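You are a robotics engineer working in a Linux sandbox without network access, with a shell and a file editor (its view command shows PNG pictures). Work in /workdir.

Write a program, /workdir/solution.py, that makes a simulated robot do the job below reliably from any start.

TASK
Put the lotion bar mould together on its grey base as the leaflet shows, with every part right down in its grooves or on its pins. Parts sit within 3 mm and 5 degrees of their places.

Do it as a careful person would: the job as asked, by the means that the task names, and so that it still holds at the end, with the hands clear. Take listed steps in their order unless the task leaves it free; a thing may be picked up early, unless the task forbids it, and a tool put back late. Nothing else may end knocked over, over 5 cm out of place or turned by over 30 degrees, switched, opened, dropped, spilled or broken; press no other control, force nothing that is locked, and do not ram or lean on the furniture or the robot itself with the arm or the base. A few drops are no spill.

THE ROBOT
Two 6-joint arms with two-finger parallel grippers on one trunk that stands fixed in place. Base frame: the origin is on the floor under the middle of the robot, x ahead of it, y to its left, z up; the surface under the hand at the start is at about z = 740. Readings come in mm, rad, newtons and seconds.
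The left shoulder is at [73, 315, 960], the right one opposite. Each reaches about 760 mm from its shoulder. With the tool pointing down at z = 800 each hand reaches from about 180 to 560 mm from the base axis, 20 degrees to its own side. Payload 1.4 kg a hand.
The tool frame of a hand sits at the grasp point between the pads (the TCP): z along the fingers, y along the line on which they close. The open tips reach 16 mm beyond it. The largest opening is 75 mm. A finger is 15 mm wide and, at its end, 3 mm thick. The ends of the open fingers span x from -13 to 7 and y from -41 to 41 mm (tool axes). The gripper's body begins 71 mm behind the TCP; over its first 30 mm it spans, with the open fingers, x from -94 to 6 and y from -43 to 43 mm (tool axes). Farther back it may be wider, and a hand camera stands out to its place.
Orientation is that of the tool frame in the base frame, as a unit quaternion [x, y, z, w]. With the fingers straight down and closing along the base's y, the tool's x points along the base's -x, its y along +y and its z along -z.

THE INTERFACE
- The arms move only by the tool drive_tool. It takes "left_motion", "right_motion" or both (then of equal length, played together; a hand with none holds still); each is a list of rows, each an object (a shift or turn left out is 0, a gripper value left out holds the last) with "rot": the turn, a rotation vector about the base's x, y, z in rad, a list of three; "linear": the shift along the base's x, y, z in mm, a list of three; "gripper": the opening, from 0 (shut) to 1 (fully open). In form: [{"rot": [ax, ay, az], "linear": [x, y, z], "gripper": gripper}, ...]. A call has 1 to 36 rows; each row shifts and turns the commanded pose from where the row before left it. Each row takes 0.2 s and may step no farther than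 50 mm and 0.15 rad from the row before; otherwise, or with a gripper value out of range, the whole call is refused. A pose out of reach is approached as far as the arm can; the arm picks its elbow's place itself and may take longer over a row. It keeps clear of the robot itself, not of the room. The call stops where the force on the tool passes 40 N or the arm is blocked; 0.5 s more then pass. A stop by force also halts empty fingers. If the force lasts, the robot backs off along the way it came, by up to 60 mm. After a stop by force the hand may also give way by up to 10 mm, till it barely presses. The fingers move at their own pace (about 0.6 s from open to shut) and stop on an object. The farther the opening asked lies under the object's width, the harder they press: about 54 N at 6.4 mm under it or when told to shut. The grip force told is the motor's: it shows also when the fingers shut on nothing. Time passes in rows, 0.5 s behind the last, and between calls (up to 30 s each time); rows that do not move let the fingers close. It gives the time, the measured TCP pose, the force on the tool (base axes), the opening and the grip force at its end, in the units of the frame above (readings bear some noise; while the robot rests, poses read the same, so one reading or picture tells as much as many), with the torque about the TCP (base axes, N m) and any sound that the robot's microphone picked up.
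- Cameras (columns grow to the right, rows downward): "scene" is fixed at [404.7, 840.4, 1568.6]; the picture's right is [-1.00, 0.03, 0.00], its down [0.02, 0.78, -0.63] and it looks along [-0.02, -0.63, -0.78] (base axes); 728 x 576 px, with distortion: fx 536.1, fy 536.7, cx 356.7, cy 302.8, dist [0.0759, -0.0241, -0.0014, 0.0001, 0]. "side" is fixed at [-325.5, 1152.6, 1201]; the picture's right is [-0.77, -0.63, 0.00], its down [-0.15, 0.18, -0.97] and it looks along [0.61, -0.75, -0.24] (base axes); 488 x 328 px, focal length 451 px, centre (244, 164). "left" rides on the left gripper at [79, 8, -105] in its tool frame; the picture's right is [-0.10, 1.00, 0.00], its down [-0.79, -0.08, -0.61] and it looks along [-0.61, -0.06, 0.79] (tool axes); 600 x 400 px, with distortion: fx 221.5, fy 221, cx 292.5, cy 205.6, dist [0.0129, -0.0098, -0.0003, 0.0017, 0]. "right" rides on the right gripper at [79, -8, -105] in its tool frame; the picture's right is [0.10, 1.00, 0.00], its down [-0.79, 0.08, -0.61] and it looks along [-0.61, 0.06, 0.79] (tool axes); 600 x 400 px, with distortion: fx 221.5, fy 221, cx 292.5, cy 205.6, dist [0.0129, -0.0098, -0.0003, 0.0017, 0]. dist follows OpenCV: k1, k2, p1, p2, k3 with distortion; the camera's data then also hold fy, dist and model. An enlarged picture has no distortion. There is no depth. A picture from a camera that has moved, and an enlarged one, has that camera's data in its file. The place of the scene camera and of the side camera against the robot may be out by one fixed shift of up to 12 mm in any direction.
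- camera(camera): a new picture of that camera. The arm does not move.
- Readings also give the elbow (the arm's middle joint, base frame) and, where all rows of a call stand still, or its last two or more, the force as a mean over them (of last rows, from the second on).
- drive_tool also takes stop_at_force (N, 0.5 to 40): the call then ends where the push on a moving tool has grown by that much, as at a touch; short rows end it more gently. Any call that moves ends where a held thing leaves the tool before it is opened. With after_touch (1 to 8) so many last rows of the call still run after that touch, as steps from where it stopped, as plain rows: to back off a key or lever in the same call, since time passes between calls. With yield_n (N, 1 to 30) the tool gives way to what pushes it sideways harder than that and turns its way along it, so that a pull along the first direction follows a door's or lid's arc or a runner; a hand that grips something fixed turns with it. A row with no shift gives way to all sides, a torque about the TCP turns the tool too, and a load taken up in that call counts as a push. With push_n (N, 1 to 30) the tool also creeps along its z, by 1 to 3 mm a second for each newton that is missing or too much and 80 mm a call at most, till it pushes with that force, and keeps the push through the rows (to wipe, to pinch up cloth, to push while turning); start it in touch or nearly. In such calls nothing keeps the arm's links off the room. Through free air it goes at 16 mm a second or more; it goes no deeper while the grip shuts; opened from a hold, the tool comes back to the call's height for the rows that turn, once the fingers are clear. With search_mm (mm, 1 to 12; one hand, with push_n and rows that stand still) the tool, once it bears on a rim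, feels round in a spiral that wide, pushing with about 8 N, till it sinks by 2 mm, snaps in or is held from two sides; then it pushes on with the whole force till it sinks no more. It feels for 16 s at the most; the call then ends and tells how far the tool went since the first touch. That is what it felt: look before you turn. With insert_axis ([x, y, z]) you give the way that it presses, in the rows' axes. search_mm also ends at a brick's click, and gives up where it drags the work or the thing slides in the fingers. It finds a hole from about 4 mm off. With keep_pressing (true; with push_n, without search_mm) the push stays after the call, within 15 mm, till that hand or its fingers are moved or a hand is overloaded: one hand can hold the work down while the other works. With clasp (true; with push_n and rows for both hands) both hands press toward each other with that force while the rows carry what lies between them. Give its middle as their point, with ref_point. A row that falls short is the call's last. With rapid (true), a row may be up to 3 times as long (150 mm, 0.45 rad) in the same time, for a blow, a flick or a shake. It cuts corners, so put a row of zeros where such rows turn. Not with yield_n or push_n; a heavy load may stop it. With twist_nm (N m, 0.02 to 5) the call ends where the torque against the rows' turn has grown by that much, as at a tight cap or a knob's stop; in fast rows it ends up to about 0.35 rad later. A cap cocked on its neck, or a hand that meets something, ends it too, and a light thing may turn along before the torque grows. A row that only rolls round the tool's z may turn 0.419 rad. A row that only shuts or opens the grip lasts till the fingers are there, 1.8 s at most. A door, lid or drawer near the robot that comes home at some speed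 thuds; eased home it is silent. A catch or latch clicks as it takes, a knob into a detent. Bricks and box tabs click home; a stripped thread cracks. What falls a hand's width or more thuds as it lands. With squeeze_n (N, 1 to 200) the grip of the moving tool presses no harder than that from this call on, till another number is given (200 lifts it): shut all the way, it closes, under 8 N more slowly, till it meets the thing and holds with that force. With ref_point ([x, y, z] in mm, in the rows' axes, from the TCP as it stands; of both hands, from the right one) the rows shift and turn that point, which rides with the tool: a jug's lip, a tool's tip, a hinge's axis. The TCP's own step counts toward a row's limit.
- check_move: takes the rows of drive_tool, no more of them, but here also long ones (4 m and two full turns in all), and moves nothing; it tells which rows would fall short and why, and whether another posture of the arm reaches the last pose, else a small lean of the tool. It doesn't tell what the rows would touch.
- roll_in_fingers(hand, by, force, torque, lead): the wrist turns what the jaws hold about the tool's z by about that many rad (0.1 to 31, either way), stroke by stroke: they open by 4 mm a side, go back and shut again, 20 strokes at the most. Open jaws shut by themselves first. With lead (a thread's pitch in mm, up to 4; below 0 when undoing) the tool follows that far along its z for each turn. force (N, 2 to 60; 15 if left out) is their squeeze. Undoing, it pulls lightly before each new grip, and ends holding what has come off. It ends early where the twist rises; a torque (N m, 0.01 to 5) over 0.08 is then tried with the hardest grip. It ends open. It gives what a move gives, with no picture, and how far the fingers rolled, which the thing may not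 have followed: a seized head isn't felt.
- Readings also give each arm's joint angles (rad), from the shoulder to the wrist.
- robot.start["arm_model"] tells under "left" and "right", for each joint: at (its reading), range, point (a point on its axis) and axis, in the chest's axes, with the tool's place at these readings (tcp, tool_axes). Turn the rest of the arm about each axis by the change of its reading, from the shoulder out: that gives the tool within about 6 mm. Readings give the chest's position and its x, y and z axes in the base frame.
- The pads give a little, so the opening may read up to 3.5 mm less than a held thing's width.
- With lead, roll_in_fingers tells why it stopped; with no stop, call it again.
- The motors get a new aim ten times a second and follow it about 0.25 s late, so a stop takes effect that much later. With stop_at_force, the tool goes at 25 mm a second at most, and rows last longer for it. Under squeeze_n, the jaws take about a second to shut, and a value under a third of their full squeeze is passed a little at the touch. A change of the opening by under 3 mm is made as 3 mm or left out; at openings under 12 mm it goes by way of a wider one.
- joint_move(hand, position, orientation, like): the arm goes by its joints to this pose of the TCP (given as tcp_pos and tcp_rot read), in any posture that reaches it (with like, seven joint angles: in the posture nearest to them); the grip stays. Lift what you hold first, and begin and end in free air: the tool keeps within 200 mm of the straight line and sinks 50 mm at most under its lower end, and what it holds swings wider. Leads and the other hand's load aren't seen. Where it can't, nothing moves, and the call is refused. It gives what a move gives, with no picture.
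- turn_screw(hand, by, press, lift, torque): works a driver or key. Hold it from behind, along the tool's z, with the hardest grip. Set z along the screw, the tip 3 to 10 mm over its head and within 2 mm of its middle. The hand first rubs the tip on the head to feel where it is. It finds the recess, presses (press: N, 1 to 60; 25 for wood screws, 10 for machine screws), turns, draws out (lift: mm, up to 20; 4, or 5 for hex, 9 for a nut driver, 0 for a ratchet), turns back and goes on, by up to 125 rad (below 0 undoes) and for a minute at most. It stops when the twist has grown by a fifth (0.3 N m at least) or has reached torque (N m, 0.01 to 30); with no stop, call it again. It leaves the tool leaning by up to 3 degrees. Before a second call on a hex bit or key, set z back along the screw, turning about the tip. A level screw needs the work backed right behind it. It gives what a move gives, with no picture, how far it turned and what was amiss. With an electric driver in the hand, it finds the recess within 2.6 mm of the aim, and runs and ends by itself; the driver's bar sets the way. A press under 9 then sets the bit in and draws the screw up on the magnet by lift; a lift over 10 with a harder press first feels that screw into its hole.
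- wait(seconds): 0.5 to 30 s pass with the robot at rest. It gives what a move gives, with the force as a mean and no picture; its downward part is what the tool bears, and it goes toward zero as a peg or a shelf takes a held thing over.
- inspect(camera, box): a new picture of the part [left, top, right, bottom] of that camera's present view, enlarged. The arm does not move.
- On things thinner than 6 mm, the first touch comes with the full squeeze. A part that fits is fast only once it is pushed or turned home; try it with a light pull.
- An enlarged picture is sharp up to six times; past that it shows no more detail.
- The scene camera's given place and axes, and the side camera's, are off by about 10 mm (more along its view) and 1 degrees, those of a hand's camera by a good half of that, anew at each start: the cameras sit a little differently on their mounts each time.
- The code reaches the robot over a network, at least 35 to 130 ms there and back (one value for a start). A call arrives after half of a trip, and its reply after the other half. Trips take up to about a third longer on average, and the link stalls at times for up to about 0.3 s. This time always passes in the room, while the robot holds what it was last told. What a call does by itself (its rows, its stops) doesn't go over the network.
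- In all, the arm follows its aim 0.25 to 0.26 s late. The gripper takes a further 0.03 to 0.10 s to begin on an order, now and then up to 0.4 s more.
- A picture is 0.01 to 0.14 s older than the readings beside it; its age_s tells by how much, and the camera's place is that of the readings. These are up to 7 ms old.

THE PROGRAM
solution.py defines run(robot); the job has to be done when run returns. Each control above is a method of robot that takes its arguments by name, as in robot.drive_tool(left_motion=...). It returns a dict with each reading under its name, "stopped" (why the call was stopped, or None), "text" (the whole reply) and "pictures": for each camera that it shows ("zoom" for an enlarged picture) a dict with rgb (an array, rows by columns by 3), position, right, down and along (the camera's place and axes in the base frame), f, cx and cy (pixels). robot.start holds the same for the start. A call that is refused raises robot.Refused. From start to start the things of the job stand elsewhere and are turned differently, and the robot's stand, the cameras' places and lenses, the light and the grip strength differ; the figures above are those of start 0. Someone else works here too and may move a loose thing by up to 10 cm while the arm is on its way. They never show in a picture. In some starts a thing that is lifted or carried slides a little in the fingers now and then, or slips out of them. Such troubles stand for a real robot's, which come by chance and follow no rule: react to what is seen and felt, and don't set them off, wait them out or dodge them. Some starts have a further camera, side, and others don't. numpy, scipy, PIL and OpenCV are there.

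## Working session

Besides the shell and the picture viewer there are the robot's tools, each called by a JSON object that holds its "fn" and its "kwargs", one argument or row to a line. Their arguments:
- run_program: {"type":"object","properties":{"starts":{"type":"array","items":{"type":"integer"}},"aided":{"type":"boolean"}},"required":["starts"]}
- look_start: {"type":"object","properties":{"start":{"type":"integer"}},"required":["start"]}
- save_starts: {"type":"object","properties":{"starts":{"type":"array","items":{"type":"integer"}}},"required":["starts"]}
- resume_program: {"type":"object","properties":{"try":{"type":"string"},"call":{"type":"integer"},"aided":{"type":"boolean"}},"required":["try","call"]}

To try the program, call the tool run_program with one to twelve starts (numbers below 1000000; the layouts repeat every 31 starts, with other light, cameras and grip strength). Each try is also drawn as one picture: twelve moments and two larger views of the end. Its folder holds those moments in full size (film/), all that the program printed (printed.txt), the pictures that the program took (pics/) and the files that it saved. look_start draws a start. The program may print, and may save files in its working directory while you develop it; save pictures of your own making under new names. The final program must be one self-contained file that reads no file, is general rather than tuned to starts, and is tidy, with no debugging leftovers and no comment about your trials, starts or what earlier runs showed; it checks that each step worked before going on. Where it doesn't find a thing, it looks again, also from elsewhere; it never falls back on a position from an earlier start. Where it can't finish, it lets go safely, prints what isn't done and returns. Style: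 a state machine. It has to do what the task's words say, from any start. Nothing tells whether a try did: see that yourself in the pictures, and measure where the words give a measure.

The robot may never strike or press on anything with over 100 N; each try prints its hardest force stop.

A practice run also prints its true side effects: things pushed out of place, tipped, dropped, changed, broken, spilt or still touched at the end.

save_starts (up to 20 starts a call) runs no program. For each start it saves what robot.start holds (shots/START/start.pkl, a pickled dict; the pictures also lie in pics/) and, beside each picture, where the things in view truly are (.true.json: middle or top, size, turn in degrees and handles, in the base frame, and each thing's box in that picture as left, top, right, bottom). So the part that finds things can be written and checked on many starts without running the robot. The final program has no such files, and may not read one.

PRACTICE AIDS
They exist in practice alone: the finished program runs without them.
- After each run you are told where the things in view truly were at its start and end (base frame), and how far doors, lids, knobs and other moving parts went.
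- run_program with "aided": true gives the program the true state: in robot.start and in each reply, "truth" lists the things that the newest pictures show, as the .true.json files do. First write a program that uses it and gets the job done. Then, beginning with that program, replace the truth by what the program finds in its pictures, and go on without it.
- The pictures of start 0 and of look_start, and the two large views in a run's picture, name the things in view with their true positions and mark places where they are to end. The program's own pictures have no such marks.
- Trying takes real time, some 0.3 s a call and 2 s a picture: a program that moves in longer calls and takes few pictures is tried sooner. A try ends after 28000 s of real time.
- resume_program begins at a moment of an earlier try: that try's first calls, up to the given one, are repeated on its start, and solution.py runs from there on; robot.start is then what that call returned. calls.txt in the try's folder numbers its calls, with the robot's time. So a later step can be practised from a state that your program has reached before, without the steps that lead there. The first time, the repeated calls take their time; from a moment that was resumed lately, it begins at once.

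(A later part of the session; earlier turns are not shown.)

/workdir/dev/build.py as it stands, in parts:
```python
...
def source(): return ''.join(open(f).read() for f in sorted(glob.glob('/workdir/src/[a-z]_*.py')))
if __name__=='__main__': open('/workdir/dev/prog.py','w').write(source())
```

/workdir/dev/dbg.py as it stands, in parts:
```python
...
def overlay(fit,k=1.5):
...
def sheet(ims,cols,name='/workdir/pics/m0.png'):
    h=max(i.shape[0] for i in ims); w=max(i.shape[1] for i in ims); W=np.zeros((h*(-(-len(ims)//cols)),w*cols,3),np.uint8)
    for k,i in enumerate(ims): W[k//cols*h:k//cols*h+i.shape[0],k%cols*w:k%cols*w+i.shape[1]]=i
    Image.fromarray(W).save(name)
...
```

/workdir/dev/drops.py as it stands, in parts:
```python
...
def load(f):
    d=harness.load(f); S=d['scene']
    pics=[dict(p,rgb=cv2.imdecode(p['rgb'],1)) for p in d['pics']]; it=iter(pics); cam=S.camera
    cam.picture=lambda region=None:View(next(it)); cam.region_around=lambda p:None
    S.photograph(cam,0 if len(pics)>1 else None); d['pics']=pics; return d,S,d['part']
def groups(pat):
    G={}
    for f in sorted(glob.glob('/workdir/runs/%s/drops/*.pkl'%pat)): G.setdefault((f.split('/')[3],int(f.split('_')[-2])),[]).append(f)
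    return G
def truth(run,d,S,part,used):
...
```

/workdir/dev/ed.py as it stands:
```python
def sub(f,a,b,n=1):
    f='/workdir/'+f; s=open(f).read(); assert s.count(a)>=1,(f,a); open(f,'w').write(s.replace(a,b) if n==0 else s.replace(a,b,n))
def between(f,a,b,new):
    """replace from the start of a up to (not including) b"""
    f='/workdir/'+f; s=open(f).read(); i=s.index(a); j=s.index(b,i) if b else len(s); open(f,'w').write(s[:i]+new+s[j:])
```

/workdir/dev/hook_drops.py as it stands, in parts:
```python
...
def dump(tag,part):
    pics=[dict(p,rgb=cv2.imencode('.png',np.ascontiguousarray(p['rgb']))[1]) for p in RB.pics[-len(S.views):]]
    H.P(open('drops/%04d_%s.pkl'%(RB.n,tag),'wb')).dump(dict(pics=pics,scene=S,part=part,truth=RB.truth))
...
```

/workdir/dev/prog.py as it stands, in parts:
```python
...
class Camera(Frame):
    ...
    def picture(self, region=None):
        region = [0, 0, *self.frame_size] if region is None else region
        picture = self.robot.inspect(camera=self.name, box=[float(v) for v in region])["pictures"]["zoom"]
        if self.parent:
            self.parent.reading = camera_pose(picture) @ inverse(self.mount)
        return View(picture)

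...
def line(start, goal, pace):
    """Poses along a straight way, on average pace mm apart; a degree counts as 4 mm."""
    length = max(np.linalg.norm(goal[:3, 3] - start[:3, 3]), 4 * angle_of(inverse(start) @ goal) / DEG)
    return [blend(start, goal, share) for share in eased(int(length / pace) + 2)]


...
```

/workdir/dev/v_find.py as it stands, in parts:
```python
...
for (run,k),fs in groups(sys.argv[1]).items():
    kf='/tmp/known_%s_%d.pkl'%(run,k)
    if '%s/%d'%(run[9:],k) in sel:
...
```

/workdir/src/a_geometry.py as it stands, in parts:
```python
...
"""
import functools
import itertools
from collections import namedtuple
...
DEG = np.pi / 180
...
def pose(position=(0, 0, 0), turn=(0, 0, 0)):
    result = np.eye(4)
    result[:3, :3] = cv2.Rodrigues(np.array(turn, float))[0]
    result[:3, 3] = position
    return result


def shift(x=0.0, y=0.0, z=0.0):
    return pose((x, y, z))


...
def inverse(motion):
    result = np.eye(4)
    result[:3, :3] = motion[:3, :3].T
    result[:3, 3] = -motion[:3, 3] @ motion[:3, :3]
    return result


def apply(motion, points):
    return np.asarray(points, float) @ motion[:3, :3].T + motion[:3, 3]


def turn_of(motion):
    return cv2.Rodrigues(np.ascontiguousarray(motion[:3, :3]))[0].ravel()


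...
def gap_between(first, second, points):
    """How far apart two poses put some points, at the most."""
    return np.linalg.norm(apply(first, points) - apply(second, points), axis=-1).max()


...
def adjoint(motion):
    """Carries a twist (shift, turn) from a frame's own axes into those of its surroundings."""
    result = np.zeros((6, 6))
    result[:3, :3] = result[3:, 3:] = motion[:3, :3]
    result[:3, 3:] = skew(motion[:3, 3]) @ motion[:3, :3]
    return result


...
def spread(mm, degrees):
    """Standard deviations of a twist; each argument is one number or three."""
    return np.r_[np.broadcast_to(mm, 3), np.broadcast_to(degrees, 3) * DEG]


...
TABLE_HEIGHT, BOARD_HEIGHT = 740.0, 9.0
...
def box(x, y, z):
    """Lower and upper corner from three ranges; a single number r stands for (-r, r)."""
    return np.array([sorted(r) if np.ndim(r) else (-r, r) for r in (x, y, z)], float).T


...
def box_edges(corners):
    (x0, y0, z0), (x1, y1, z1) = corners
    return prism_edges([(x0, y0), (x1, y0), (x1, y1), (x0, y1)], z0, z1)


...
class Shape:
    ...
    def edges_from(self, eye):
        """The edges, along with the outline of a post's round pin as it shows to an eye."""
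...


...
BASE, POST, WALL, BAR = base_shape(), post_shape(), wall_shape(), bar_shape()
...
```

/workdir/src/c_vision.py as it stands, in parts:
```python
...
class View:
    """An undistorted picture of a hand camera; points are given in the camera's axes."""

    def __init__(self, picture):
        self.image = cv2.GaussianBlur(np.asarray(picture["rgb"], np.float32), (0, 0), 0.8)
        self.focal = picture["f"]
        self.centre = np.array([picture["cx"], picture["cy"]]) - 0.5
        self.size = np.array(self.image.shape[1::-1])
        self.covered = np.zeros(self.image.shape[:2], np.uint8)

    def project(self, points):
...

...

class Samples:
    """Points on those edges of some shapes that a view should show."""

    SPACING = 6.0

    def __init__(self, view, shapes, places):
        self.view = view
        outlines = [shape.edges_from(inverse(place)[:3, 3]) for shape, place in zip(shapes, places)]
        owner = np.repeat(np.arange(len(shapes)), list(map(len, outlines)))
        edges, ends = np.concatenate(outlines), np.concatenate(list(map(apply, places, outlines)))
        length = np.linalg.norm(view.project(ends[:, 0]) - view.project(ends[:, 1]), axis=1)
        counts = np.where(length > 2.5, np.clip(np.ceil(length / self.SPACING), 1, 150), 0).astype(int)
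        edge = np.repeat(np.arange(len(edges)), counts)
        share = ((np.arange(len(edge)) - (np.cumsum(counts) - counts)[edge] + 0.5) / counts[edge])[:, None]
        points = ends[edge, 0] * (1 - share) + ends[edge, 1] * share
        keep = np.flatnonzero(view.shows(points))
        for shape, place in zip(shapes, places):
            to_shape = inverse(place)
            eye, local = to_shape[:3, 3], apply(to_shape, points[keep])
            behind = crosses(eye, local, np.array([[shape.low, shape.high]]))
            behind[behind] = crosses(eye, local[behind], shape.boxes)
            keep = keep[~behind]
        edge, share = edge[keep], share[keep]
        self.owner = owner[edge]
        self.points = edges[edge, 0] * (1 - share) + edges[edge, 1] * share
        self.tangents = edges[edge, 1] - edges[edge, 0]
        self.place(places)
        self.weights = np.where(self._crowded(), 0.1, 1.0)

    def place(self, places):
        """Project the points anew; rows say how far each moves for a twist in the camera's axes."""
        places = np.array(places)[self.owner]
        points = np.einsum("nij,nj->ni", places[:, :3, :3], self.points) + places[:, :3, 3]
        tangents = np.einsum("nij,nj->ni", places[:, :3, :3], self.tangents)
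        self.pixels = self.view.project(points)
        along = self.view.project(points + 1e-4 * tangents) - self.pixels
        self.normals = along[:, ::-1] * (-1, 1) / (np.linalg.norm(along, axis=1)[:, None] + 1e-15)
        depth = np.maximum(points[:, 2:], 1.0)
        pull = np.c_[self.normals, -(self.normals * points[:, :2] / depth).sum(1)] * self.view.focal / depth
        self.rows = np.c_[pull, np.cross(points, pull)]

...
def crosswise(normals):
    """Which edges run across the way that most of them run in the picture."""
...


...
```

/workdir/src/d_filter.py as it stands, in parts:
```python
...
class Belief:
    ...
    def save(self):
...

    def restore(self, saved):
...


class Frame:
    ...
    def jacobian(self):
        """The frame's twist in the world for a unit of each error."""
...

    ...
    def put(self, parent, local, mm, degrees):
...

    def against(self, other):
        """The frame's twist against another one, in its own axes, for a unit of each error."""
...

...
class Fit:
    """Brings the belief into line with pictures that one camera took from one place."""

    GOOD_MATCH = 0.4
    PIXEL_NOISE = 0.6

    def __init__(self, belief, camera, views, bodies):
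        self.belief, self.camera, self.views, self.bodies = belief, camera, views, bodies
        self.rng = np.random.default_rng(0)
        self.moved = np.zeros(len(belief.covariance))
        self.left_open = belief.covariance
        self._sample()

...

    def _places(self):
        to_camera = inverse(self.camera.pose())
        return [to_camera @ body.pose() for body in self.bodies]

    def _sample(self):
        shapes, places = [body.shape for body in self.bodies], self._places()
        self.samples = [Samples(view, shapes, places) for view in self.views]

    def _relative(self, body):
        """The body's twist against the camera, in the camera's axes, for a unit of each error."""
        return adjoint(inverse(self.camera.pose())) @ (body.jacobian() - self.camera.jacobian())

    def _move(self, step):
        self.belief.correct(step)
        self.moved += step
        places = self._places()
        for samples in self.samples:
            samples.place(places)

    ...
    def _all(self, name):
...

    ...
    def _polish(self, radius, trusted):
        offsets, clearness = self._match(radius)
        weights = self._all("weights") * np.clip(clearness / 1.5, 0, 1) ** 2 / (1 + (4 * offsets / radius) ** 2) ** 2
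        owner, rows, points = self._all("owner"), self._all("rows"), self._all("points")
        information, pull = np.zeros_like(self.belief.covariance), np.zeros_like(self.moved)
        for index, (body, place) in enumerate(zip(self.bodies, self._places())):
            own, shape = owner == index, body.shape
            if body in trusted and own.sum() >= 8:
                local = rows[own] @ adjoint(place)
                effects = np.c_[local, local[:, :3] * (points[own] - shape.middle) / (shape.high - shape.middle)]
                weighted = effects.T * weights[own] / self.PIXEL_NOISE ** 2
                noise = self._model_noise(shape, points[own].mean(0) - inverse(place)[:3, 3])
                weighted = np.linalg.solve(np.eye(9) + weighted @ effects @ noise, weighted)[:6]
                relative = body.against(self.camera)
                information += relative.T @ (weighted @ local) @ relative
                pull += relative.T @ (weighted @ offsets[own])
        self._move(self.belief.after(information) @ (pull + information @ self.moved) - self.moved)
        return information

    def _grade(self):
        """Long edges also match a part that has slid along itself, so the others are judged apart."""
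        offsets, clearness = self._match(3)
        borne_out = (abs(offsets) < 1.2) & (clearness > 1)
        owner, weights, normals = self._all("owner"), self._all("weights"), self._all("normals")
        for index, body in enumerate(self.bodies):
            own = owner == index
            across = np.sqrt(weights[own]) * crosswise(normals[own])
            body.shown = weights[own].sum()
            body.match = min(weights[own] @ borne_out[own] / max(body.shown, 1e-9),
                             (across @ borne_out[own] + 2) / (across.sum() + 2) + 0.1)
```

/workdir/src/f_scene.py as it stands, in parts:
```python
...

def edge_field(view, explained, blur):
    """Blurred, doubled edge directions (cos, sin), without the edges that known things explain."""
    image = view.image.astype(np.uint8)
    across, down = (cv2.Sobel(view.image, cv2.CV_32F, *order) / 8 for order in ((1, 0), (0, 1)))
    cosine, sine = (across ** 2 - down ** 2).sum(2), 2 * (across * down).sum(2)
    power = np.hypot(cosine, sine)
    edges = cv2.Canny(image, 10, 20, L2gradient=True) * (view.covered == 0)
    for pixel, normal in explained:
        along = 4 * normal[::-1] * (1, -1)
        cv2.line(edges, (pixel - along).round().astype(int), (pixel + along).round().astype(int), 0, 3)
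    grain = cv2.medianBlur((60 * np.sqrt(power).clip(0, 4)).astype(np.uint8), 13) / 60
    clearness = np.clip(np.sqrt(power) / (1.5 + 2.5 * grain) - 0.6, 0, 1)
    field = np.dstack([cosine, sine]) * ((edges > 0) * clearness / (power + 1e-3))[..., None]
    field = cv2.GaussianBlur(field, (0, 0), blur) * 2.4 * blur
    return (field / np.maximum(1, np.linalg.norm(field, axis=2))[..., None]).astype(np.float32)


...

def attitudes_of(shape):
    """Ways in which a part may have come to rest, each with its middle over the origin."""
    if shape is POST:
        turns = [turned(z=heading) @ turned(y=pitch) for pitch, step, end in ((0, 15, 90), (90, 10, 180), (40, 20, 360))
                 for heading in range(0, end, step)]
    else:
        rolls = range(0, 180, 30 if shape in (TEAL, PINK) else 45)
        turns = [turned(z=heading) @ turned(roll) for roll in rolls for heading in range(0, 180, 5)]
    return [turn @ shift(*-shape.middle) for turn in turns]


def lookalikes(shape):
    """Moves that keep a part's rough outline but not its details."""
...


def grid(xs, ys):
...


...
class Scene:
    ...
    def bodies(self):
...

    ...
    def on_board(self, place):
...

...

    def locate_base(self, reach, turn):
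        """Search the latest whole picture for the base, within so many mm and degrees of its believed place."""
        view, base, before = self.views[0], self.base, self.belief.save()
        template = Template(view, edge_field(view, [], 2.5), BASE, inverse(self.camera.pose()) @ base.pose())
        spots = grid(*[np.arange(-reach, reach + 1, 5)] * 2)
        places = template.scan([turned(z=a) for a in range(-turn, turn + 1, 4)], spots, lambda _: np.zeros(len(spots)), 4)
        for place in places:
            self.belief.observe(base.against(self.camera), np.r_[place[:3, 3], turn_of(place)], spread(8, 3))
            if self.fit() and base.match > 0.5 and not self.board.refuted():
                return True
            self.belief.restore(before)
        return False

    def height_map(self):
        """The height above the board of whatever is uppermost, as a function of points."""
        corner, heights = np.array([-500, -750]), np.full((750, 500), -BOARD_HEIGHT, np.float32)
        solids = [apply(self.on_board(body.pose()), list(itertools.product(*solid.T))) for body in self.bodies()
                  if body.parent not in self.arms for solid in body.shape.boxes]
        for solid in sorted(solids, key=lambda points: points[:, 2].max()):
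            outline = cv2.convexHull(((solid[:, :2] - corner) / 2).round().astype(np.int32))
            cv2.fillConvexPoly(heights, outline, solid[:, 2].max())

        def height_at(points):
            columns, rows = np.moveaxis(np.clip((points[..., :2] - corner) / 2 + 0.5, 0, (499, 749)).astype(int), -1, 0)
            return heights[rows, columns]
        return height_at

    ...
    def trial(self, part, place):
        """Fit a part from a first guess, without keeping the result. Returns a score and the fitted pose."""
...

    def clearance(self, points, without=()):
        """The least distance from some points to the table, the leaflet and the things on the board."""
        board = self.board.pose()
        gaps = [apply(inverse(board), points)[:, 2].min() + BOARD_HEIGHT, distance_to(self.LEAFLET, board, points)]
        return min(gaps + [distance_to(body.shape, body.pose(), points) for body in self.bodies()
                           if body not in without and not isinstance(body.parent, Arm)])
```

View /workdir/pics/m0.png

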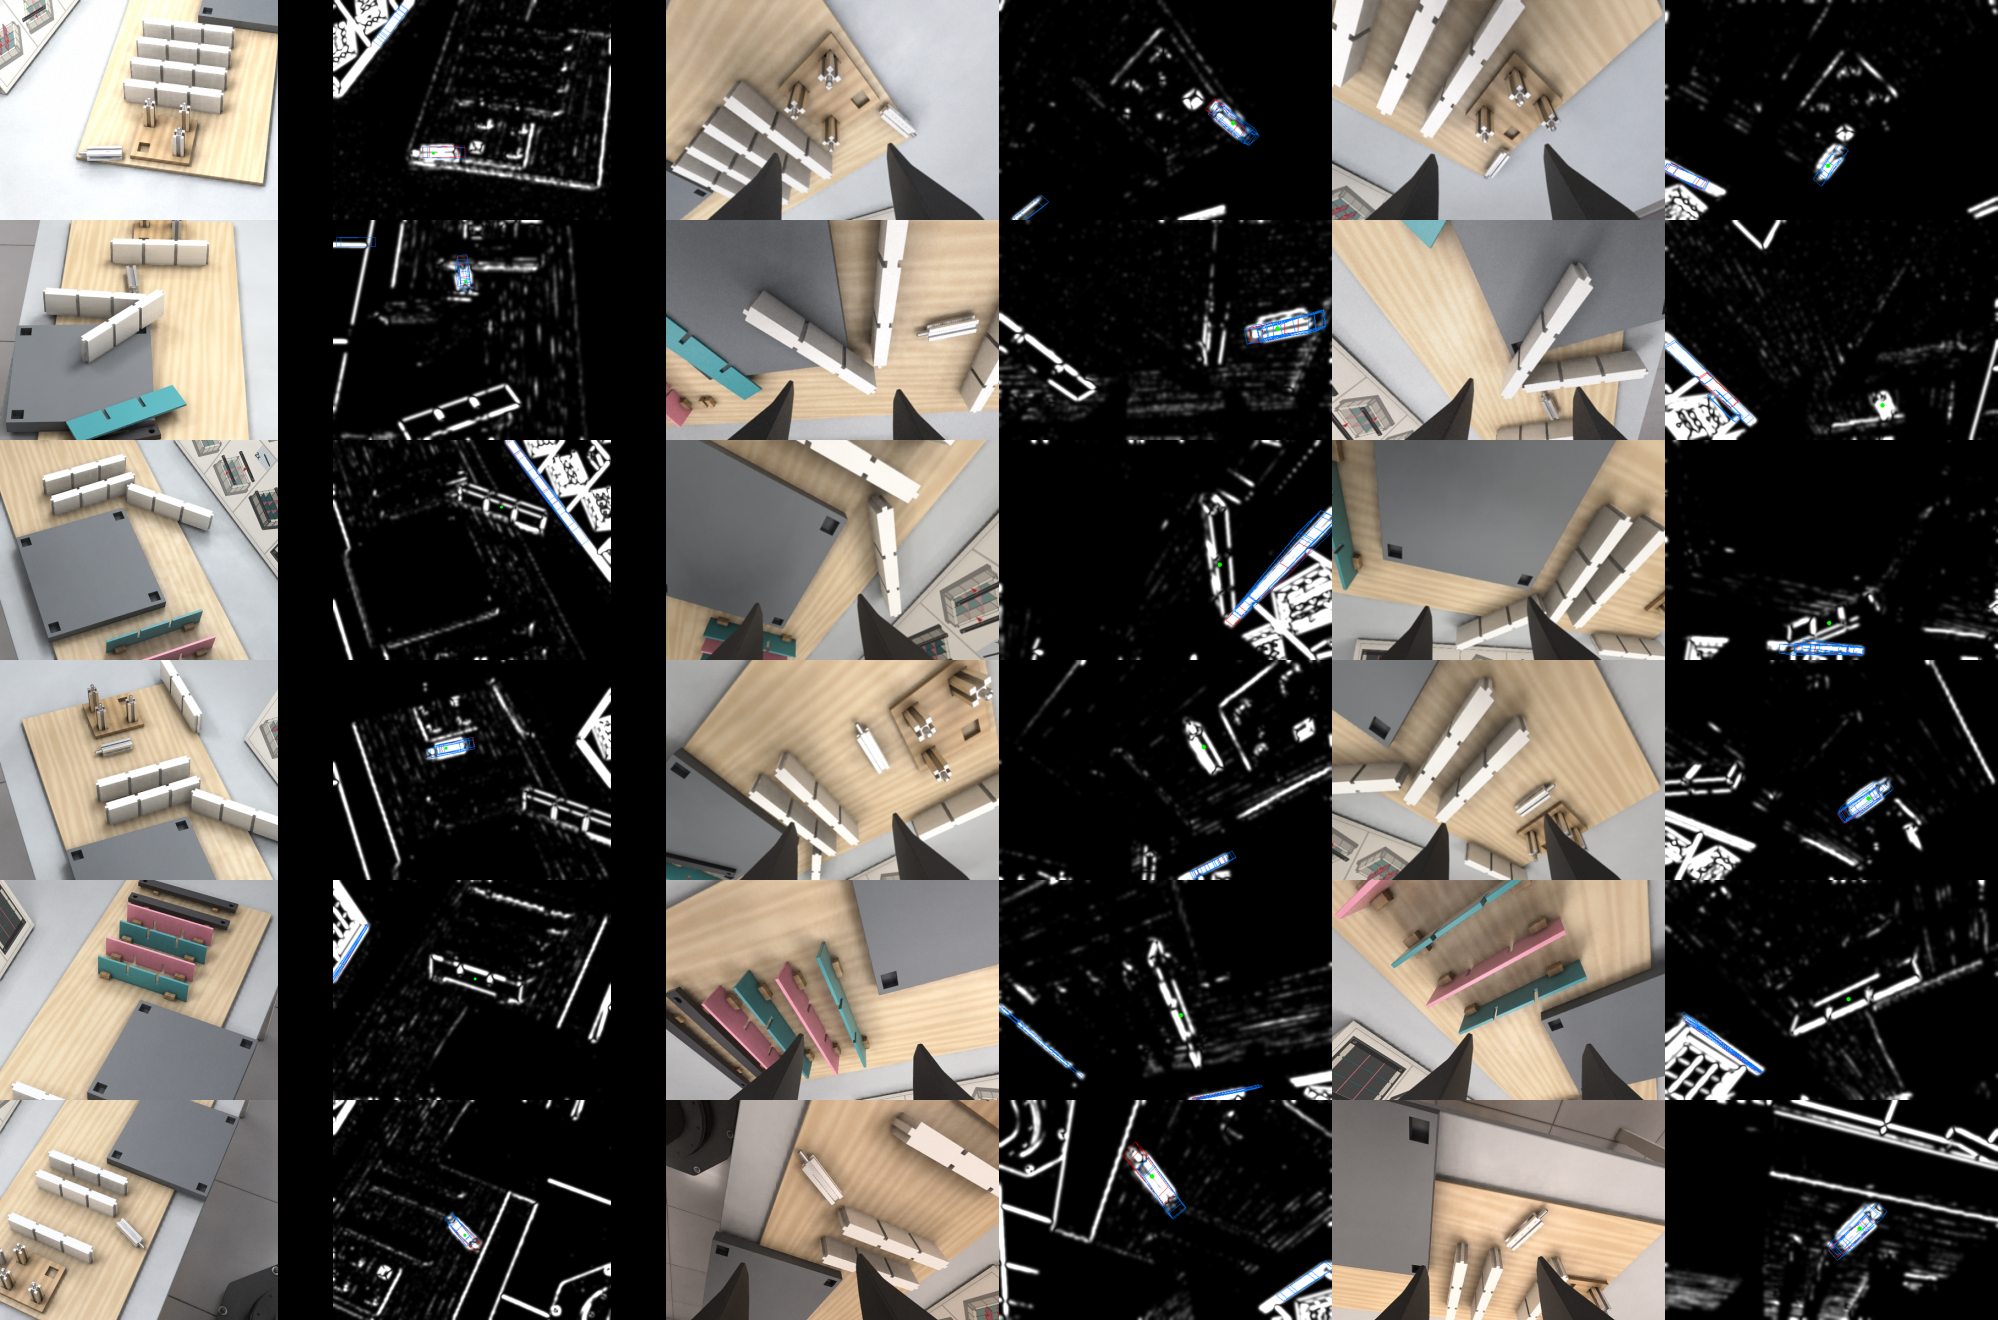

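```bash
cd /workdir; cat > /tmp/e4.py <<'E'
import sys; sys.path.insert(0,'/workdir/dev')
from ed import *
sub('src/a_geometry.py','import functools\n','import copy\nimport functools\n')
sub('src/c_vision.py','''    """An undistorted picture of a hand camera; points are given in the camera's axes."""
''','''    """An undistorted picture. Points are given in the camera's axes; to_camera leads there from
    the frame of reference, which is the camera's own unless several views are used together."""
''')
sub('src/c_vision.py','''        self.covered = np.zeros(''','''        self.to_camera = np.eye(4)
        self.covered = np.zeros(''')
between('src/c_vision.py','class Samples:','        length = np.linalg.norm(view','''class Samples:
    """Points on those edges of the first few shapes that a view should show; all shapes may hide them."""

    SPACING = 6.0

    def __init__(self, view, shapes, places, count):
        self.view = view
        seen = view.to_camera @ np.array(places)
        outlines = [shape.edges_from(inverse(place)[:3, 3]) for shape, place in zip(shapes[:count], seen)]
        owner = np.repeat(np.arange(count), list(map(len, outlines)))
        edges, ends = np.concatenate(outlines), np.concatenate(list(map(apply, seen, outlines)))
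''')
sub('src/c_vision.py','''        for shape, place in zip(shapes, places):
            to_shape''','''        for shape, place in zip(shapes, seen):
            to_shape''')
sub('src/c_vision.py','''a twist in the camera's axes."""
        places = np.array(places)[self.owner]''','''a twist in the frame of reference."""
        places = (self.view.to_camera @ np.array(places))[self.owner]''')
sub('src/c_vision.py','np.c_[pull, np.cross(points, pull)]','np.c_[pull, np.cross(points, pull)] @ adjoint(self.view.to_camera)')
sub('src/d_filter.py','''    """Brings the belief into line with pictures that one camera took from one place."""''','''    """Brings the belief about some bodies into line with views that share a frame of reference."""''')
sub('src/d_filter.py','''    def __init__(self, belief, camera, views, bodies):
        self.belief, self.camera, self.views, self.bodies = belief, camera, views, bodies
''','''    def __init__(self, belief, reference, views, bodies, screens=()):
        self.belief, self.reference, self.views, self.bodies = belief, reference, views, bodies
        self.screens = list(screens)
''')
between('src/d_filter.py','    def _places(self):','    def _move(self','''    def _places(self):
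        to_reference = inverse(self.reference.pose())
        return [to_reference @ body.pose() for body in self.bodies + self.screens]

    def _sample(self):
        shapes, places = [body.shape for body in self.bodies + self.screens], self._places()
        self.samples = [Samples(view, shapes, places, len(self.bodies)) for view in self.views]

    def _relative(self, body):
        """The body's twist against the frame of reference, in that frame's axes, for a unit of each error."""
        return adjoint(inverse(self.reference.pose())) @ (body.jacobian() - self.reference.jacobian())

''')
sub('src/d_filter.py','body.against(self.camera)','body.against(self.reference)')
between('src/d_filter.py','        owner, weights, normals = self._all("owner")',None,'''        owner, weights = self._all("owner"), self._all("weights")
        for index, body in enumerate(self.bodies):
            own = owner == index
            across = np.sqrt(weights[own]) * np.concatenate([crosswise(s.normals[s.owner == index]) for s in self.samples])
            body.shown = weights[own].sum()
            body.match = min(weights[own] @ borne_out[own] / max(body.shown, 1e-9),
                             (across @ borne_out[own] + 2) / (across.sum() + 2) + 0.1)
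''')
between('src/f_scene.py','def edge_field','def attitudes_of','''class EdgeField:
    """The directions of those edges in a view that known things do not explain, blurred more and less."""

    def __init__(self, view, known=None, scale=1.1):
        self.view = view
        across, down = (cv2.Sobel(view.image, cv2.CV_32F, *order) / 8 for order in ((1, 0), (0, 1)))
        cosine, sine = (across ** 2 - down ** 2).sum(2), 2 * (across * down).sum(2)
        power = np.hypot(cosine, sine)
        edges = cv2.Canny(view.image.astype(np.uint8), 10, 20, L2gradient=True) * (view.covered == 0)
        for pixel, normal in zip(known.pixels, known.normals) if known else ():
            along = 4 * normal[::-1] * (1, -1)
            cv2.line(edges, (pixel - along).round().astype(int), (pixel + along).round().astype(int), 0, 3)
        grain = cv2.medianBlur((60 * np.sqrt(power).clip(0, 4)).astype(np.uint8), 13) / 60
        clearness = np.clip(np.sqrt(power) / (1.5 + 2.5 * grain) - 0.6, 0, 1)
        doubled = np.dstack([cosine, sine]) * ((edges > 0) * clearness / (power + 1e-3))[..., None]
        self.levels = []
        for blur in (max(2.0, 2.3 * scale), max(1.0, 0.8 * scale)):
            level = cv2.GaussianBlur(doubled, (0, 0), blur) * 2.4 * blur
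            self.levels.append((level / np.maximum(1, np.linalg.norm(level, axis=2))[..., None]).astype(np.float32))

    def agreement(self, points, tangents, level):
        """From -1 to 1, how well the field runs along tangents at points; both are arrays (pose, axis, point)."""
        (x, y, z), (tx, ty, tz) = points.transpose(1, 0, 2), tangents.transpose(1, 0, 2)
        x, y = x / np.maximum(z, 1), y / np.maximum(z, 1)
        columns, rows = (v * np.float32(self.view.focal) + np.float32(c) for v, c in zip((x, y), self.view.centre))
        found = cv2.remap(self.levels[level], columns, rows, cv2.INTER_NEAREST)
        u, v = tx - x * tz, ty - y * tz
        return (found[..., 0] * (v * v - u * u) - found[..., 1] * 2 * u * v) / (u * u + v * v + 0.05)


class Template:
    """Tells how well some edge fields show a shape at many poses, given in the views' frame of reference."""

    MARKS = 110

    def __init__(self, shape, fields):
        self.shape, self.fields = shape, fields
        spans = shape.edges[:, 1] - shape.edges[:, 0]
        weights = np.linalg.norm(spans, axis=1) ** 0.75
        marks = (np.arange(self.MARKS) + 0.5) * weights.sum() / self.MARKS
        edge = np.searchsorted(np.cumsum(weights), marks)
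        self.tangents = spans[edge] / np.linalg.norm(spans[edge], axis=1)[:, None]
        self.points = shape.edges[edge, 1] - spans[edge] * ((np.cumsum(weights)[edge] - marks) / weights[edge])[:, None]
        self.on_faces = np.c_[self.points < shape.low + 1, self.points > shape.high - 1].T.astype(np.float32)

    def merit(self, turns, origins, level=0):
        """turns holds one rotation matrix for each origin, or a single one for all."""
        total = np.zeros(len(origins))
        for field in self.fields:
            seen, spots = field.view.to_camera[:3, :3] @ turns, apply(field.view.to_camera, origins)
            near = (abs(field.view.project(spots) - field.view.size / 2) < 0.6 * field.view.size).all(1)
            if near.any():
                seen, spots = seen[near if len(seen) > 1 else [0]].astype(np.float32), spots[near, :, None].astype(np.float32)
                eyes = -(seen * spots).sum(1)
                facing = np.c_[eyes < self.shape.low, eyes > self.shape.high].astype(np.float32) @ self.on_faces > 0
                points, tangents = (seen @ v.T.astype(np.float32) for v in (self.points, self.tangents))
                agreement = field.agreement(spots + points, tangents, level)
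                total[near] += (agreement * facing).sum(1) / np.sqrt(facing.sum(1) + 1)
        return total

    def best_of(self, found, count, apart):
        """The best few distinct poses among pairs of merit and pose."""
        places = []
        for _, place in sorted(found, key=lambda entry: -entry[0]):
            if len(places) < count and all(gap_between(place, other, self.shape.corners) > apart for other in places):
                places.append(place)
        return places

    def scan(self, attitudes, spots, rest_height, count):
        """The best poses among all attitudes at all spots (x, y)."""
        found = []
        for attitude in attitudes:
            origins = np.c_[spots, rest_height(attitude)] + attitude[:3, 3]
            merit = self.merit(attitude[None, :3, :3], origins)
            found += [(merit[k], shift(*origins[k] - attitude[:3, 3]) @ attitude) for k in np.argsort(-merit)[:8]]
        return self.best_of(found, count, 16)

    def refine(self, place, penalty, rng):
        """Improve a pose by random draws that close in on the best ones. Returns merit and pose."""
        middle, axis = apply(place, self.shape.middle), place[:3, :3] @ self.shape.axis
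        covariance = np.diag(spread((3, 3, 5), 0.3 * 1000 / np.linalg.norm(self.shape.high - self.shape.low) + 1.5) ** 2)
        covariance[:3, :3] += 4 ** 2 * np.outer(axis, axis)
        covariance[3:, 3:] += (10 * DEG) ** 2 * np.outer(axis, axis)
        mean = np.zeros(6)
        for level in (0, 0, 0, 1, 1, 1, 1, 1):
            draws = np.r_[[mean], rng.multivariate_normal(mean, covariance, 300)]
            turns = Rotation.from_rotvec(draws[:, 3:]).as_matrix() @ place[:3, :3]
            origins = middle + draws[:, :3] - turns @ self.shape.middle
            merit = self.merit(turns, origins, level) - penalty(turns, origins)
            order = np.argsort(-merit)
            mean, covariance = draws[order[:3]].mean(0), 0.7 * np.cov(draws[order[:24]].T) + 0.3 * covariance
        return merit[order[0]], pose(origins[order[0]], turn_of(turns[order[0]]))


''')
sub('src/f_scene.py','''        view, base, before = self.views[0], self.base, self.belief.save()
        template = Template(view, edge_field(view, [], 2.5), BASE, inverse(self.camera.pose()) @ base.pose())
''','''        base, before = self.base, self.belief.save()
        template = Template(BASE, [EdgeField(self.placed(self.views[0], base))])
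''')
sub('src/f_scene.py','''    def locate_base(''','''    def placed(self, view, reference):
        """A copy of one of the latest views that has a body for its frame of reference."""
        view = copy.copy(view)
        view.to_camera = inverse(self.camera.pose()) @ reference.pose()
        return view

    def locate_base(''')
between('src/f_scene.py','    def height_map','    def clearance','')
open('/workdir/src/f_scene.py','a').write('''

class Finder:
    """Searches for lost parts in views that were taken from several sides while nothing moved."""

    def __init__(self, scene):
        self.scene, self.views = scene, []

    def keep_view(self):
        """Keep the latest picture, leaving out the leaflet and whatever lies before the table."""
        view = self.scene.placed(self.scene.views[-1], self.scene.board)
        for corners in (box((215, 330), (-230, 200), (-BOARD_HEIGHT, 150)), box((-400, -195), 700, (-10, -BOARD_HEIGHT))):
            points = apply(view.to_camera, np.concatenate([np.linspace(*edge, 30) for edge in np.array(box_edges(corners))]))
            if (points[:, 2] > 40).any():
                view.covered = view.covered.copy()
                cv2.fillConvexPoly(view.covered, cv2.convexHull(view.project(points[points[:, 2] > 40]).astype(np.int32)), 1)
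        self.views.append(view)

    def _height_map(self):
        """The height above the board of whatever is uppermost, as a function of points."""
        scene = self.scene
        corner, heights = np.array([-500, -750]), np.full((750, 500), -BOARD_HEIGHT, np.float32)
        solids = [apply(scene.on_board(body.pose()), list(itertools.product(*solid.T))) for body in scene.bodies()
                  if body.parent not in scene.arms for solid in body.shape.boxes]
        for solid in sorted(solids, key=lambda points: points[:, 2].max()):
            outline = cv2.convexHull(((solid[:, :2] - corner) / 2).round().astype(np.int32))
            cv2.fillConvexPoly(heights, outline, solid[:, 2].max())

        def height_at(points):
            columns, rows = np.moveaxis(np.clip((points[..., :2] - corner) / 2 + 0.5, 0, (499, 749)).astype(int), -1, 0)
            return heights[rows, columns]
        return height_at

    def _template(self, shape, spot):
        scene, fields = self.scene, []
        shapes, places = zip(*((body.shape, scene.on_board(body.pose())) for body in scene.bodies()))
        for view in self.views:
            scale = view.focal / np.linalg.norm(apply(view.to_camera, (*spot, 0)))
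            fields.append(EdgeField(view, Samples(view, shapes, places, len(shapes)), scale))
        return Template(shape, fields)

    def _candidates(self, template, spots, attitudes):
        shape, height_at, rng = template.shape, self._height_map(), np.random.default_rng(0)
        hull = np.concatenate([np.linspace(*edge, 14) for edge in np.array(box_edges((shape.low, shape.high)))
                               if (edge[1] - edge[0]) @ shape.axis])

        def rest_height(attitude):
            middles = apply(attitude, shape.middle + np.outer((-0.3, 0, 0.3), shape.high * shape.axis))
            return np.median([height_at(spots + middle[:2]) for middle in middles], 0) - apply(attitude, shape.corners)[:, 2].min()

        def unsupported(turns, origins):
            points = origins[:, None] + hull @ turns.transpose(0, 2, 1)
            gaps = points[..., 2] - height_at(points)
            return 0.2 * np.maximum(gaps.min(1) - 1.5, 0) + 0.6 * np.clip(-gaps - 1, 0, 6).mean(1)

        seeds = template.scan(attitudes, spots, rest_height, 30)
        return template.best_of([template.refine(seed, unsupported, rng) for seed in seeds], 8, 4)

    def _trial(self, part, place):
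        """Fit a part from a first guess, without keeping the result: a score, the pose, and how many sides saw it."""
        scene = self.scene
        before, others = scene.belief.save(), scene.bodies()
        part.put(scene.board, place, 1.5, 1.5 + 2.5 * part.shape.axis)
        fit = Fit(scene.belief, scene.board, self.views, [part], others)
        fit.run([])
        free = scene.clearance(apply(part.pose(), part.shape.core)) > 0
        sides = {tuple(inverse(s.view.to_camera)[:3, 3].round(-2)) for s in fit.samples if s.weights.sum() > 25}
        result = (part.match - 0.4) * np.sqrt(part.shown) * free, part.local, len(sides), part.match
        scene.belief.restore(before)
        return result

    def best_guess(self, part, spot, attitudes):
        spots = grid(np.arange(-200, 215, 4.5), np.arange(-560, 600, 4.5))
        spots = spots[np.linalg.norm(spots - spot, axis=1) < 170]
        guesses = [self.scene.on_board(part.pose())] + self._candidates(self._template(part.shape, spot), spots, attitudes)
        trials = sorted((self._trial(part, guess) for guess in guesses), key=lambda trial: -trial[0])
        trials += [self._trial(part, trial[1] @ change) for trial in trials[:3] for change in lookalikes(part.shape)]
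        self.trials = sorted(trials, key=lambda trial: -trial[0])
        return self.trials[0]
''')
E
python3 /tmp/e4.py; cat > dev/t_find.py <<'E'
from drops import *
used={}; known={}; ims=[]; sel=sys.argv[2:]
for (run,k),fs in groups(sys.argv[1]).items():
    d,S,part=load(fs[0]); c,t=truth(run,d,S,part,used.setdefault((run,part.shape),[]))
    if t is None or c[2]<-100: continue
    used[run,part.shape].append(c); out=[]; kf='/tmp/known_%s_%d.pkl'%(run,k)
    if sel and '%s/%d'%(run[9:],k) not in sel:
        if os.path.exists(kf): known[run,k]=pickle.load(open(kf,'rb'))
        continue
    F=Finder(None); t0=time.time()
    for f in fs:
        d,S,part=load(f); F.scene=S
        for (r,j),pl in known.items():
            if r==run and j!=k: S.parts[j].put(S.board,pl,1,1); S.parts[j].lost=False
        F.keep_view()
    F.best_guess(part,apply(part.local,part.shape.middle)[:2],attitudes_of(part.shape))
    for n,(score,pl,sides,m) in enumerate(F.trials[:4]):
        e=np.linalg.norm(apply(pl,part.shape.middle)-c); tilt=np.arccos(pl[2,2])/DEG
        good=e<3.5 and min(abs(tilt-t['tilt']),abs(180-tilt-t['tilt']) if part.shape in(WALL,BAR) else 99)<6
        out.append('%s e%.0f t%.0f %.1f %.2f s%d'%('OK ' if good else 'bad',e,tilt,score,m,sides))
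        if good and (run,k) not in known: known[run,k]=pl; pickle.dump(pl,open(kf,'wb'))
    if sel:
        part.put(S.board,F.trials[0][1],.3,.3); fit=Fit(S.belief,S.board,F.views,[part],S.bodies()); o=overlay(fit,1.0)
        for v,im in zip(F.views,o): ims.append(cv2.getRectSubPix(im,(400,300),tuple(np.clip(v.project(apply(v.to_camera,[c]))[0],(200,150),v.size-(200,150)))))
        ims+=[ims[-1]*0]*(3-len(o))
    print(run[9:]+'/%d'%k,part.shape.name[:6],'tilt',t['tilt'],'|',' | '.join(out),'%.0fs'%(time.time()-t0),flush=True)
if ims: sheet(ims,3)
E
python3 dev/build.py; cd dev; rm /tmp/known_*; (python3 t_find.py '023_start[01]*' > /tmp/f0.txt 2>&1 &); python3 t_find.py '023_start[28]*' > /tmp/f1.txt 2>&1; sleep 3; cat /tmp/f0.txt /tmp/f1.txt
```

```text
0/12 lock b tilt 0 | OK  e1 t1 10.4 0.95 s3 | OK  e1 t179 10.2 0.93 s3 | OK  e1 t1 10.2 0.93 s3 | bad e6 t36 4.8 0.64 s3 4s
0/4 wall tilt 90 | OK  e1 t90 10.8 0.85 s3 | OK  e1 t90 10.7 0.86 s3 | bad e5 t102 3.6 0.55 s3 | bad e53 t90 3.2 0.56 s3 4s
0/3 corner tilt 90 | OK  e0 t90 5.9 0.76 s3 | OK  e0 t90 5.0 0.70 s3 | bad e13 t90 4.9 0.69 s3 | bad e13 t90 4.3 0.67 s3 2s
0/8 teal d tilt 90 | OK  e1 t90 9.3 0.98 s3 | OK  e1 t90 9.3 0.98 s3 | OK  e1 t90 9.3 0.98 s3 | OK  e1 t88 5.4 0.75 s3 5s
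0/10 teal d tilt 60 | OK  e1 t60 7.1 0.95 s2 | OK  e1 t60 7.0 0.93 s2 | bad e2 t67 4.7 0.71 s3 | bad e1 t120 3.1 0.63 s2 5s
0/11 pink d tilt 65 | OK  e1 t66 11.0 0.96 s3 | OK  e1 t66 11.0 0.96 s3 | bad e1 t114 4.2 0.61 s3 | bad e1 t114 4.1 0.61 s3 5s
0/2 corner tilt 90 | OK  e0 t90 5.8 0.81 s3 | OK  e1 t90 5.8 0.81 s3 | OK  e1 t90 5.8 0.81 s3 | bad e13 t90 5.4 0.79 s3 2s
1/3 corner tilt 90 | bad e13 t92 3.5 0.58 s3 | OK  e2 t87 3.1 0.59 s3 | OK  e2 t90 2.0 0.54 s3 | bad e13 t88 1.6 0.52 s3 2s
1/2 corner tilt 90 | OK  e1 t90 4.8 0.77 s2 | bad e14 t89 4.4 0.74 s2 | OK  e1 t90 3.7 0.68 s2 | bad e14 t91 3.5 0.70 s2 1s
1/13 lock b tilt 0 | OK  e0 t1 8.0 0.86 s2 | OK  e0 t1 8.0 0.86 s2 | OK  e0 t179 8.0 0.86 s2 | OK  e0 t1 8.0 0.86 s2 3s
1/1 corner tilt 15 | bad e87 t77 7.4 0.76 s3 | bad e99 t103 7.0 0.77 s3 | bad e86 t77 2.3 0.57 s3 | bad e98 t104 1.9 0.54 s3 2s
13/12 lock b tilt 180 | OK  e1 t180 10.3 0.95 s3 | OK  e1 t0 10.3 0.95 s3 | bad e1 t54 3.0 0.57 s3 | bad e4 t39 2.3 0.51 s3 4s
13/8 teal d tilt 90 | OK  e1 t90 10.1 0.97 s3 | OK  e1 t90 3.8 0.61 s3 | bad e53 t90 0.9 0.45 s3 | bad e52 t90 0.4 0.42 s3 5s
13/6 wall tilt 0 | OK  e1 t0 11.8 0.88 s3 | bad e55 t0 3.9 0.56 s3 | bad e53 t0 3.1 0.53 s3 | bad e5 t12 0.3 0.41 s3 4s
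13/0 corner tilt 90 | bad e14 t90 6.3 0.79 s3 | OK  e1 t90 5.9 0.78 s3 | bad e11 t95 0.1 0.41 s3 | bad e11 t44 0.0 0.50 s3 2s
13/13 lock b tilt 0 | OK  e1 t2 12.8 0.96 s3 | OK  e1 t178 12.8 0.96 s3 | OK  e1 t1 12.4 0.97 s3 | bad e1 t126 5.2 0.63 s3 4s
13/7 wall tilt 0 | OK  e0 t0 12.5 0.91 s3 | OK  e0 t180 12.5 0.90 s3 | OK  e0 t0 12.5 0.90 s3 | bad e54 t0 4.5 0.58 s3 4s
20/10 teal d tilt 90 | OK  e0 t90 8.5 0.94 s3 | OK  e0 t90 5.1 0.72 s3 | bad e55 t90 0.1 0.40 s3 | bad e58 t90 -0.1 0.39 s3 5s
20/4 wall tilt 3 | OK  e1 t177 12.0 0.97 s3 | OK  e1 t177 12.0 0.98 s3 | OK  e1 t3 11.9 0.97 s3 | bad e54 t3 3.3 0.56 s3 3s
20/2 corner tilt 90 | OK  e0 t90 5.1 0.79 s3 | bad e13 t89 4.3 0.72 s3 | bad e12 t90 1.8 0.50 s3 | OK  e2 t91 1.2 0.47 s3 2s
20/3 corner tilt 99 | OK  e1 t99 7.6 0.88 s3 | bad e13 t81 6.0 0.81 s3 | bad e14 t70 2.1 0.54 s3 | OK  e3 t96 1.7 0.52 s3 2s
20/13 lock b tilt 0 | OK  e0 t1 11.6 0.93 s3 | OK  e0 t1 11.6 0.94 s3 | OK  e0 t2 11.5 0.93 s3 | OK  e0 t179 11.5 0.92 s3 4s
20/5 wall tilt 3 | OK  e1 t3 13.5 0.96 s3 | OK  e1 t3 13.4 0.96 s3 | bad e54 t3 4.3 0.59 s3 | bad e54 t3 4.2 0.59 s3 4s
20/1 corner tilt 90 | OK  e1 t90 4.9 0.74 s3 | OK  e1 t90 4.7 0.72 s3 | bad e14 t90 4.0 0.68 s3 | bad e14 t90 3.8 0.66 s3 2s
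20/6 wall tilt 0 | OK  e0 t0 12.3 0.90 s3 | OK  e0 t0 12.3 0.90 s3 | OK  e0 t180 12.3 0.90 s3 | OK  e0 t180 12.2 0.90 s3 4s
24/7 wall tilt 180 | OK  e2 t0 8.2 0.81 s3 | OK  e2 t0 8.1 0.81 s3 | bad e54 t1 0.0 0.69 s3 | bad e54 t0 0.0 0.53 s3 4s
24/11 pink d tilt 58 | OK  e1 t61 9.7 0.97 s3 | OK  e1 t59 9.5 0.96 s3 | OK  e1 t59 9.5 0.96 s3 | bad e1 t120 4.3 0.70 s3 6s
24/13 lock b tilt 0 | OK  e1 t179 11.0 0.91 s3 | OK  e1 t1 11.0 0.91 s3 | bad e7 t36 4.1 0.59 s3 | bad e3 t138 3.2 0.57 s3 4s
24/3 corner tilt 90 | OK  e0 t90 6.3 0.84 s3 | bad e14 t90 5.7 0.81 s3 | bad e14 t89 4.7 0.74 s3 | OK  e1 t90 4.6 0.75 s3 2s
24/0 corner tilt 90 | bad e154 t138 -0.0 0.14 s3 | bad e157 t151 -0.0 0.13 s3 | bad e155 t42 -4.9 0.14 s3 | bad e160 t29 -5.3 0.13 s3 2s
24/9 pink d tilt 0 | bad e47 t175 10.3 0.95 s3 | OK  e1 t0 8.8 0.84 s3 | OK  e1 t0 8.8 0.84 s3 | bad e47 t4 5.5 0.69 s3 6s
24/6 wall tilt 0 | OK  e1 t0 7.9 0.76 s3 | OK  e0 t0 7.5 0.73 s3 | OK  e0 t0 7.5 0.73 s3 | OK  e0 t180 7.5 0.73 s3 4s
8/10 teal d tilt 0 | OK  e0 t0 11.6 0.96 s3 | OK  e0 t0 11.5 0.96 s3 | bad e1 t180 6.9 0.74 s3 | bad e0 t180 6.4 0.72 s3 5s
8/8 teal d tilt 0 | OK  e0 t0 11.4 0.96 s3 | OK  e0 t0 11.4 0.96 s3 | OK  e0 t0 11.4 0.96 s3 | bad e0 t180 5.1 0.66 s3 5s
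8/0 corner tilt 90 | OK  e0 t90 6.4 0.80 s3 | OK  e0 t90 6.0 0.83 s3 | bad e13 t90 5.4 0.78 s3 | bad e13 t90 5.4 0.78 s3 2s
8/5 wall tilt 0 | OK  e0 t0 12.2 0.97 s3 | bad e3 t9 5.7 0.64 s3 | bad e54 t0 4.4 0.60 s3 | bad e54 t0 3.3 0.58 s3 3s
8/9 pink d tilt 58 | OK  e1 t59 8.7 0.94 s3 | OK  e1 t59 8.6 0.94 s3 | bad e1 t121 4.6 0.69 s3 | bad e1 t121 4.5 0.68 s3 6s
8/4 wall tilt 90 | bad e86 t90 9.5 0.92 s3 | bad e86 t90 6.5 0.75 s3 | bad e50 t90 4.5 0.65 s3 | OK  e1 t90 0.0 0.89 s3 4s
8/13 lock b tilt 0 | OK  e0 t179 11.4 0.93 s3 | OK  e0 t179 11.3 0.92 s3 | OK  e0 t1 11.3 0.92 s3 | OK  e1 t1 11.1 0.92 s3 4s
8/11 pink d tilt 0 | OK  e0 t0 9.0 0.86 s3 | OK  e0 t0 8.9 0.86 s3 | bad e0 t180 2.2 0.51 s3 | bad e0 t180 2.1 0.50 s3 5s
```

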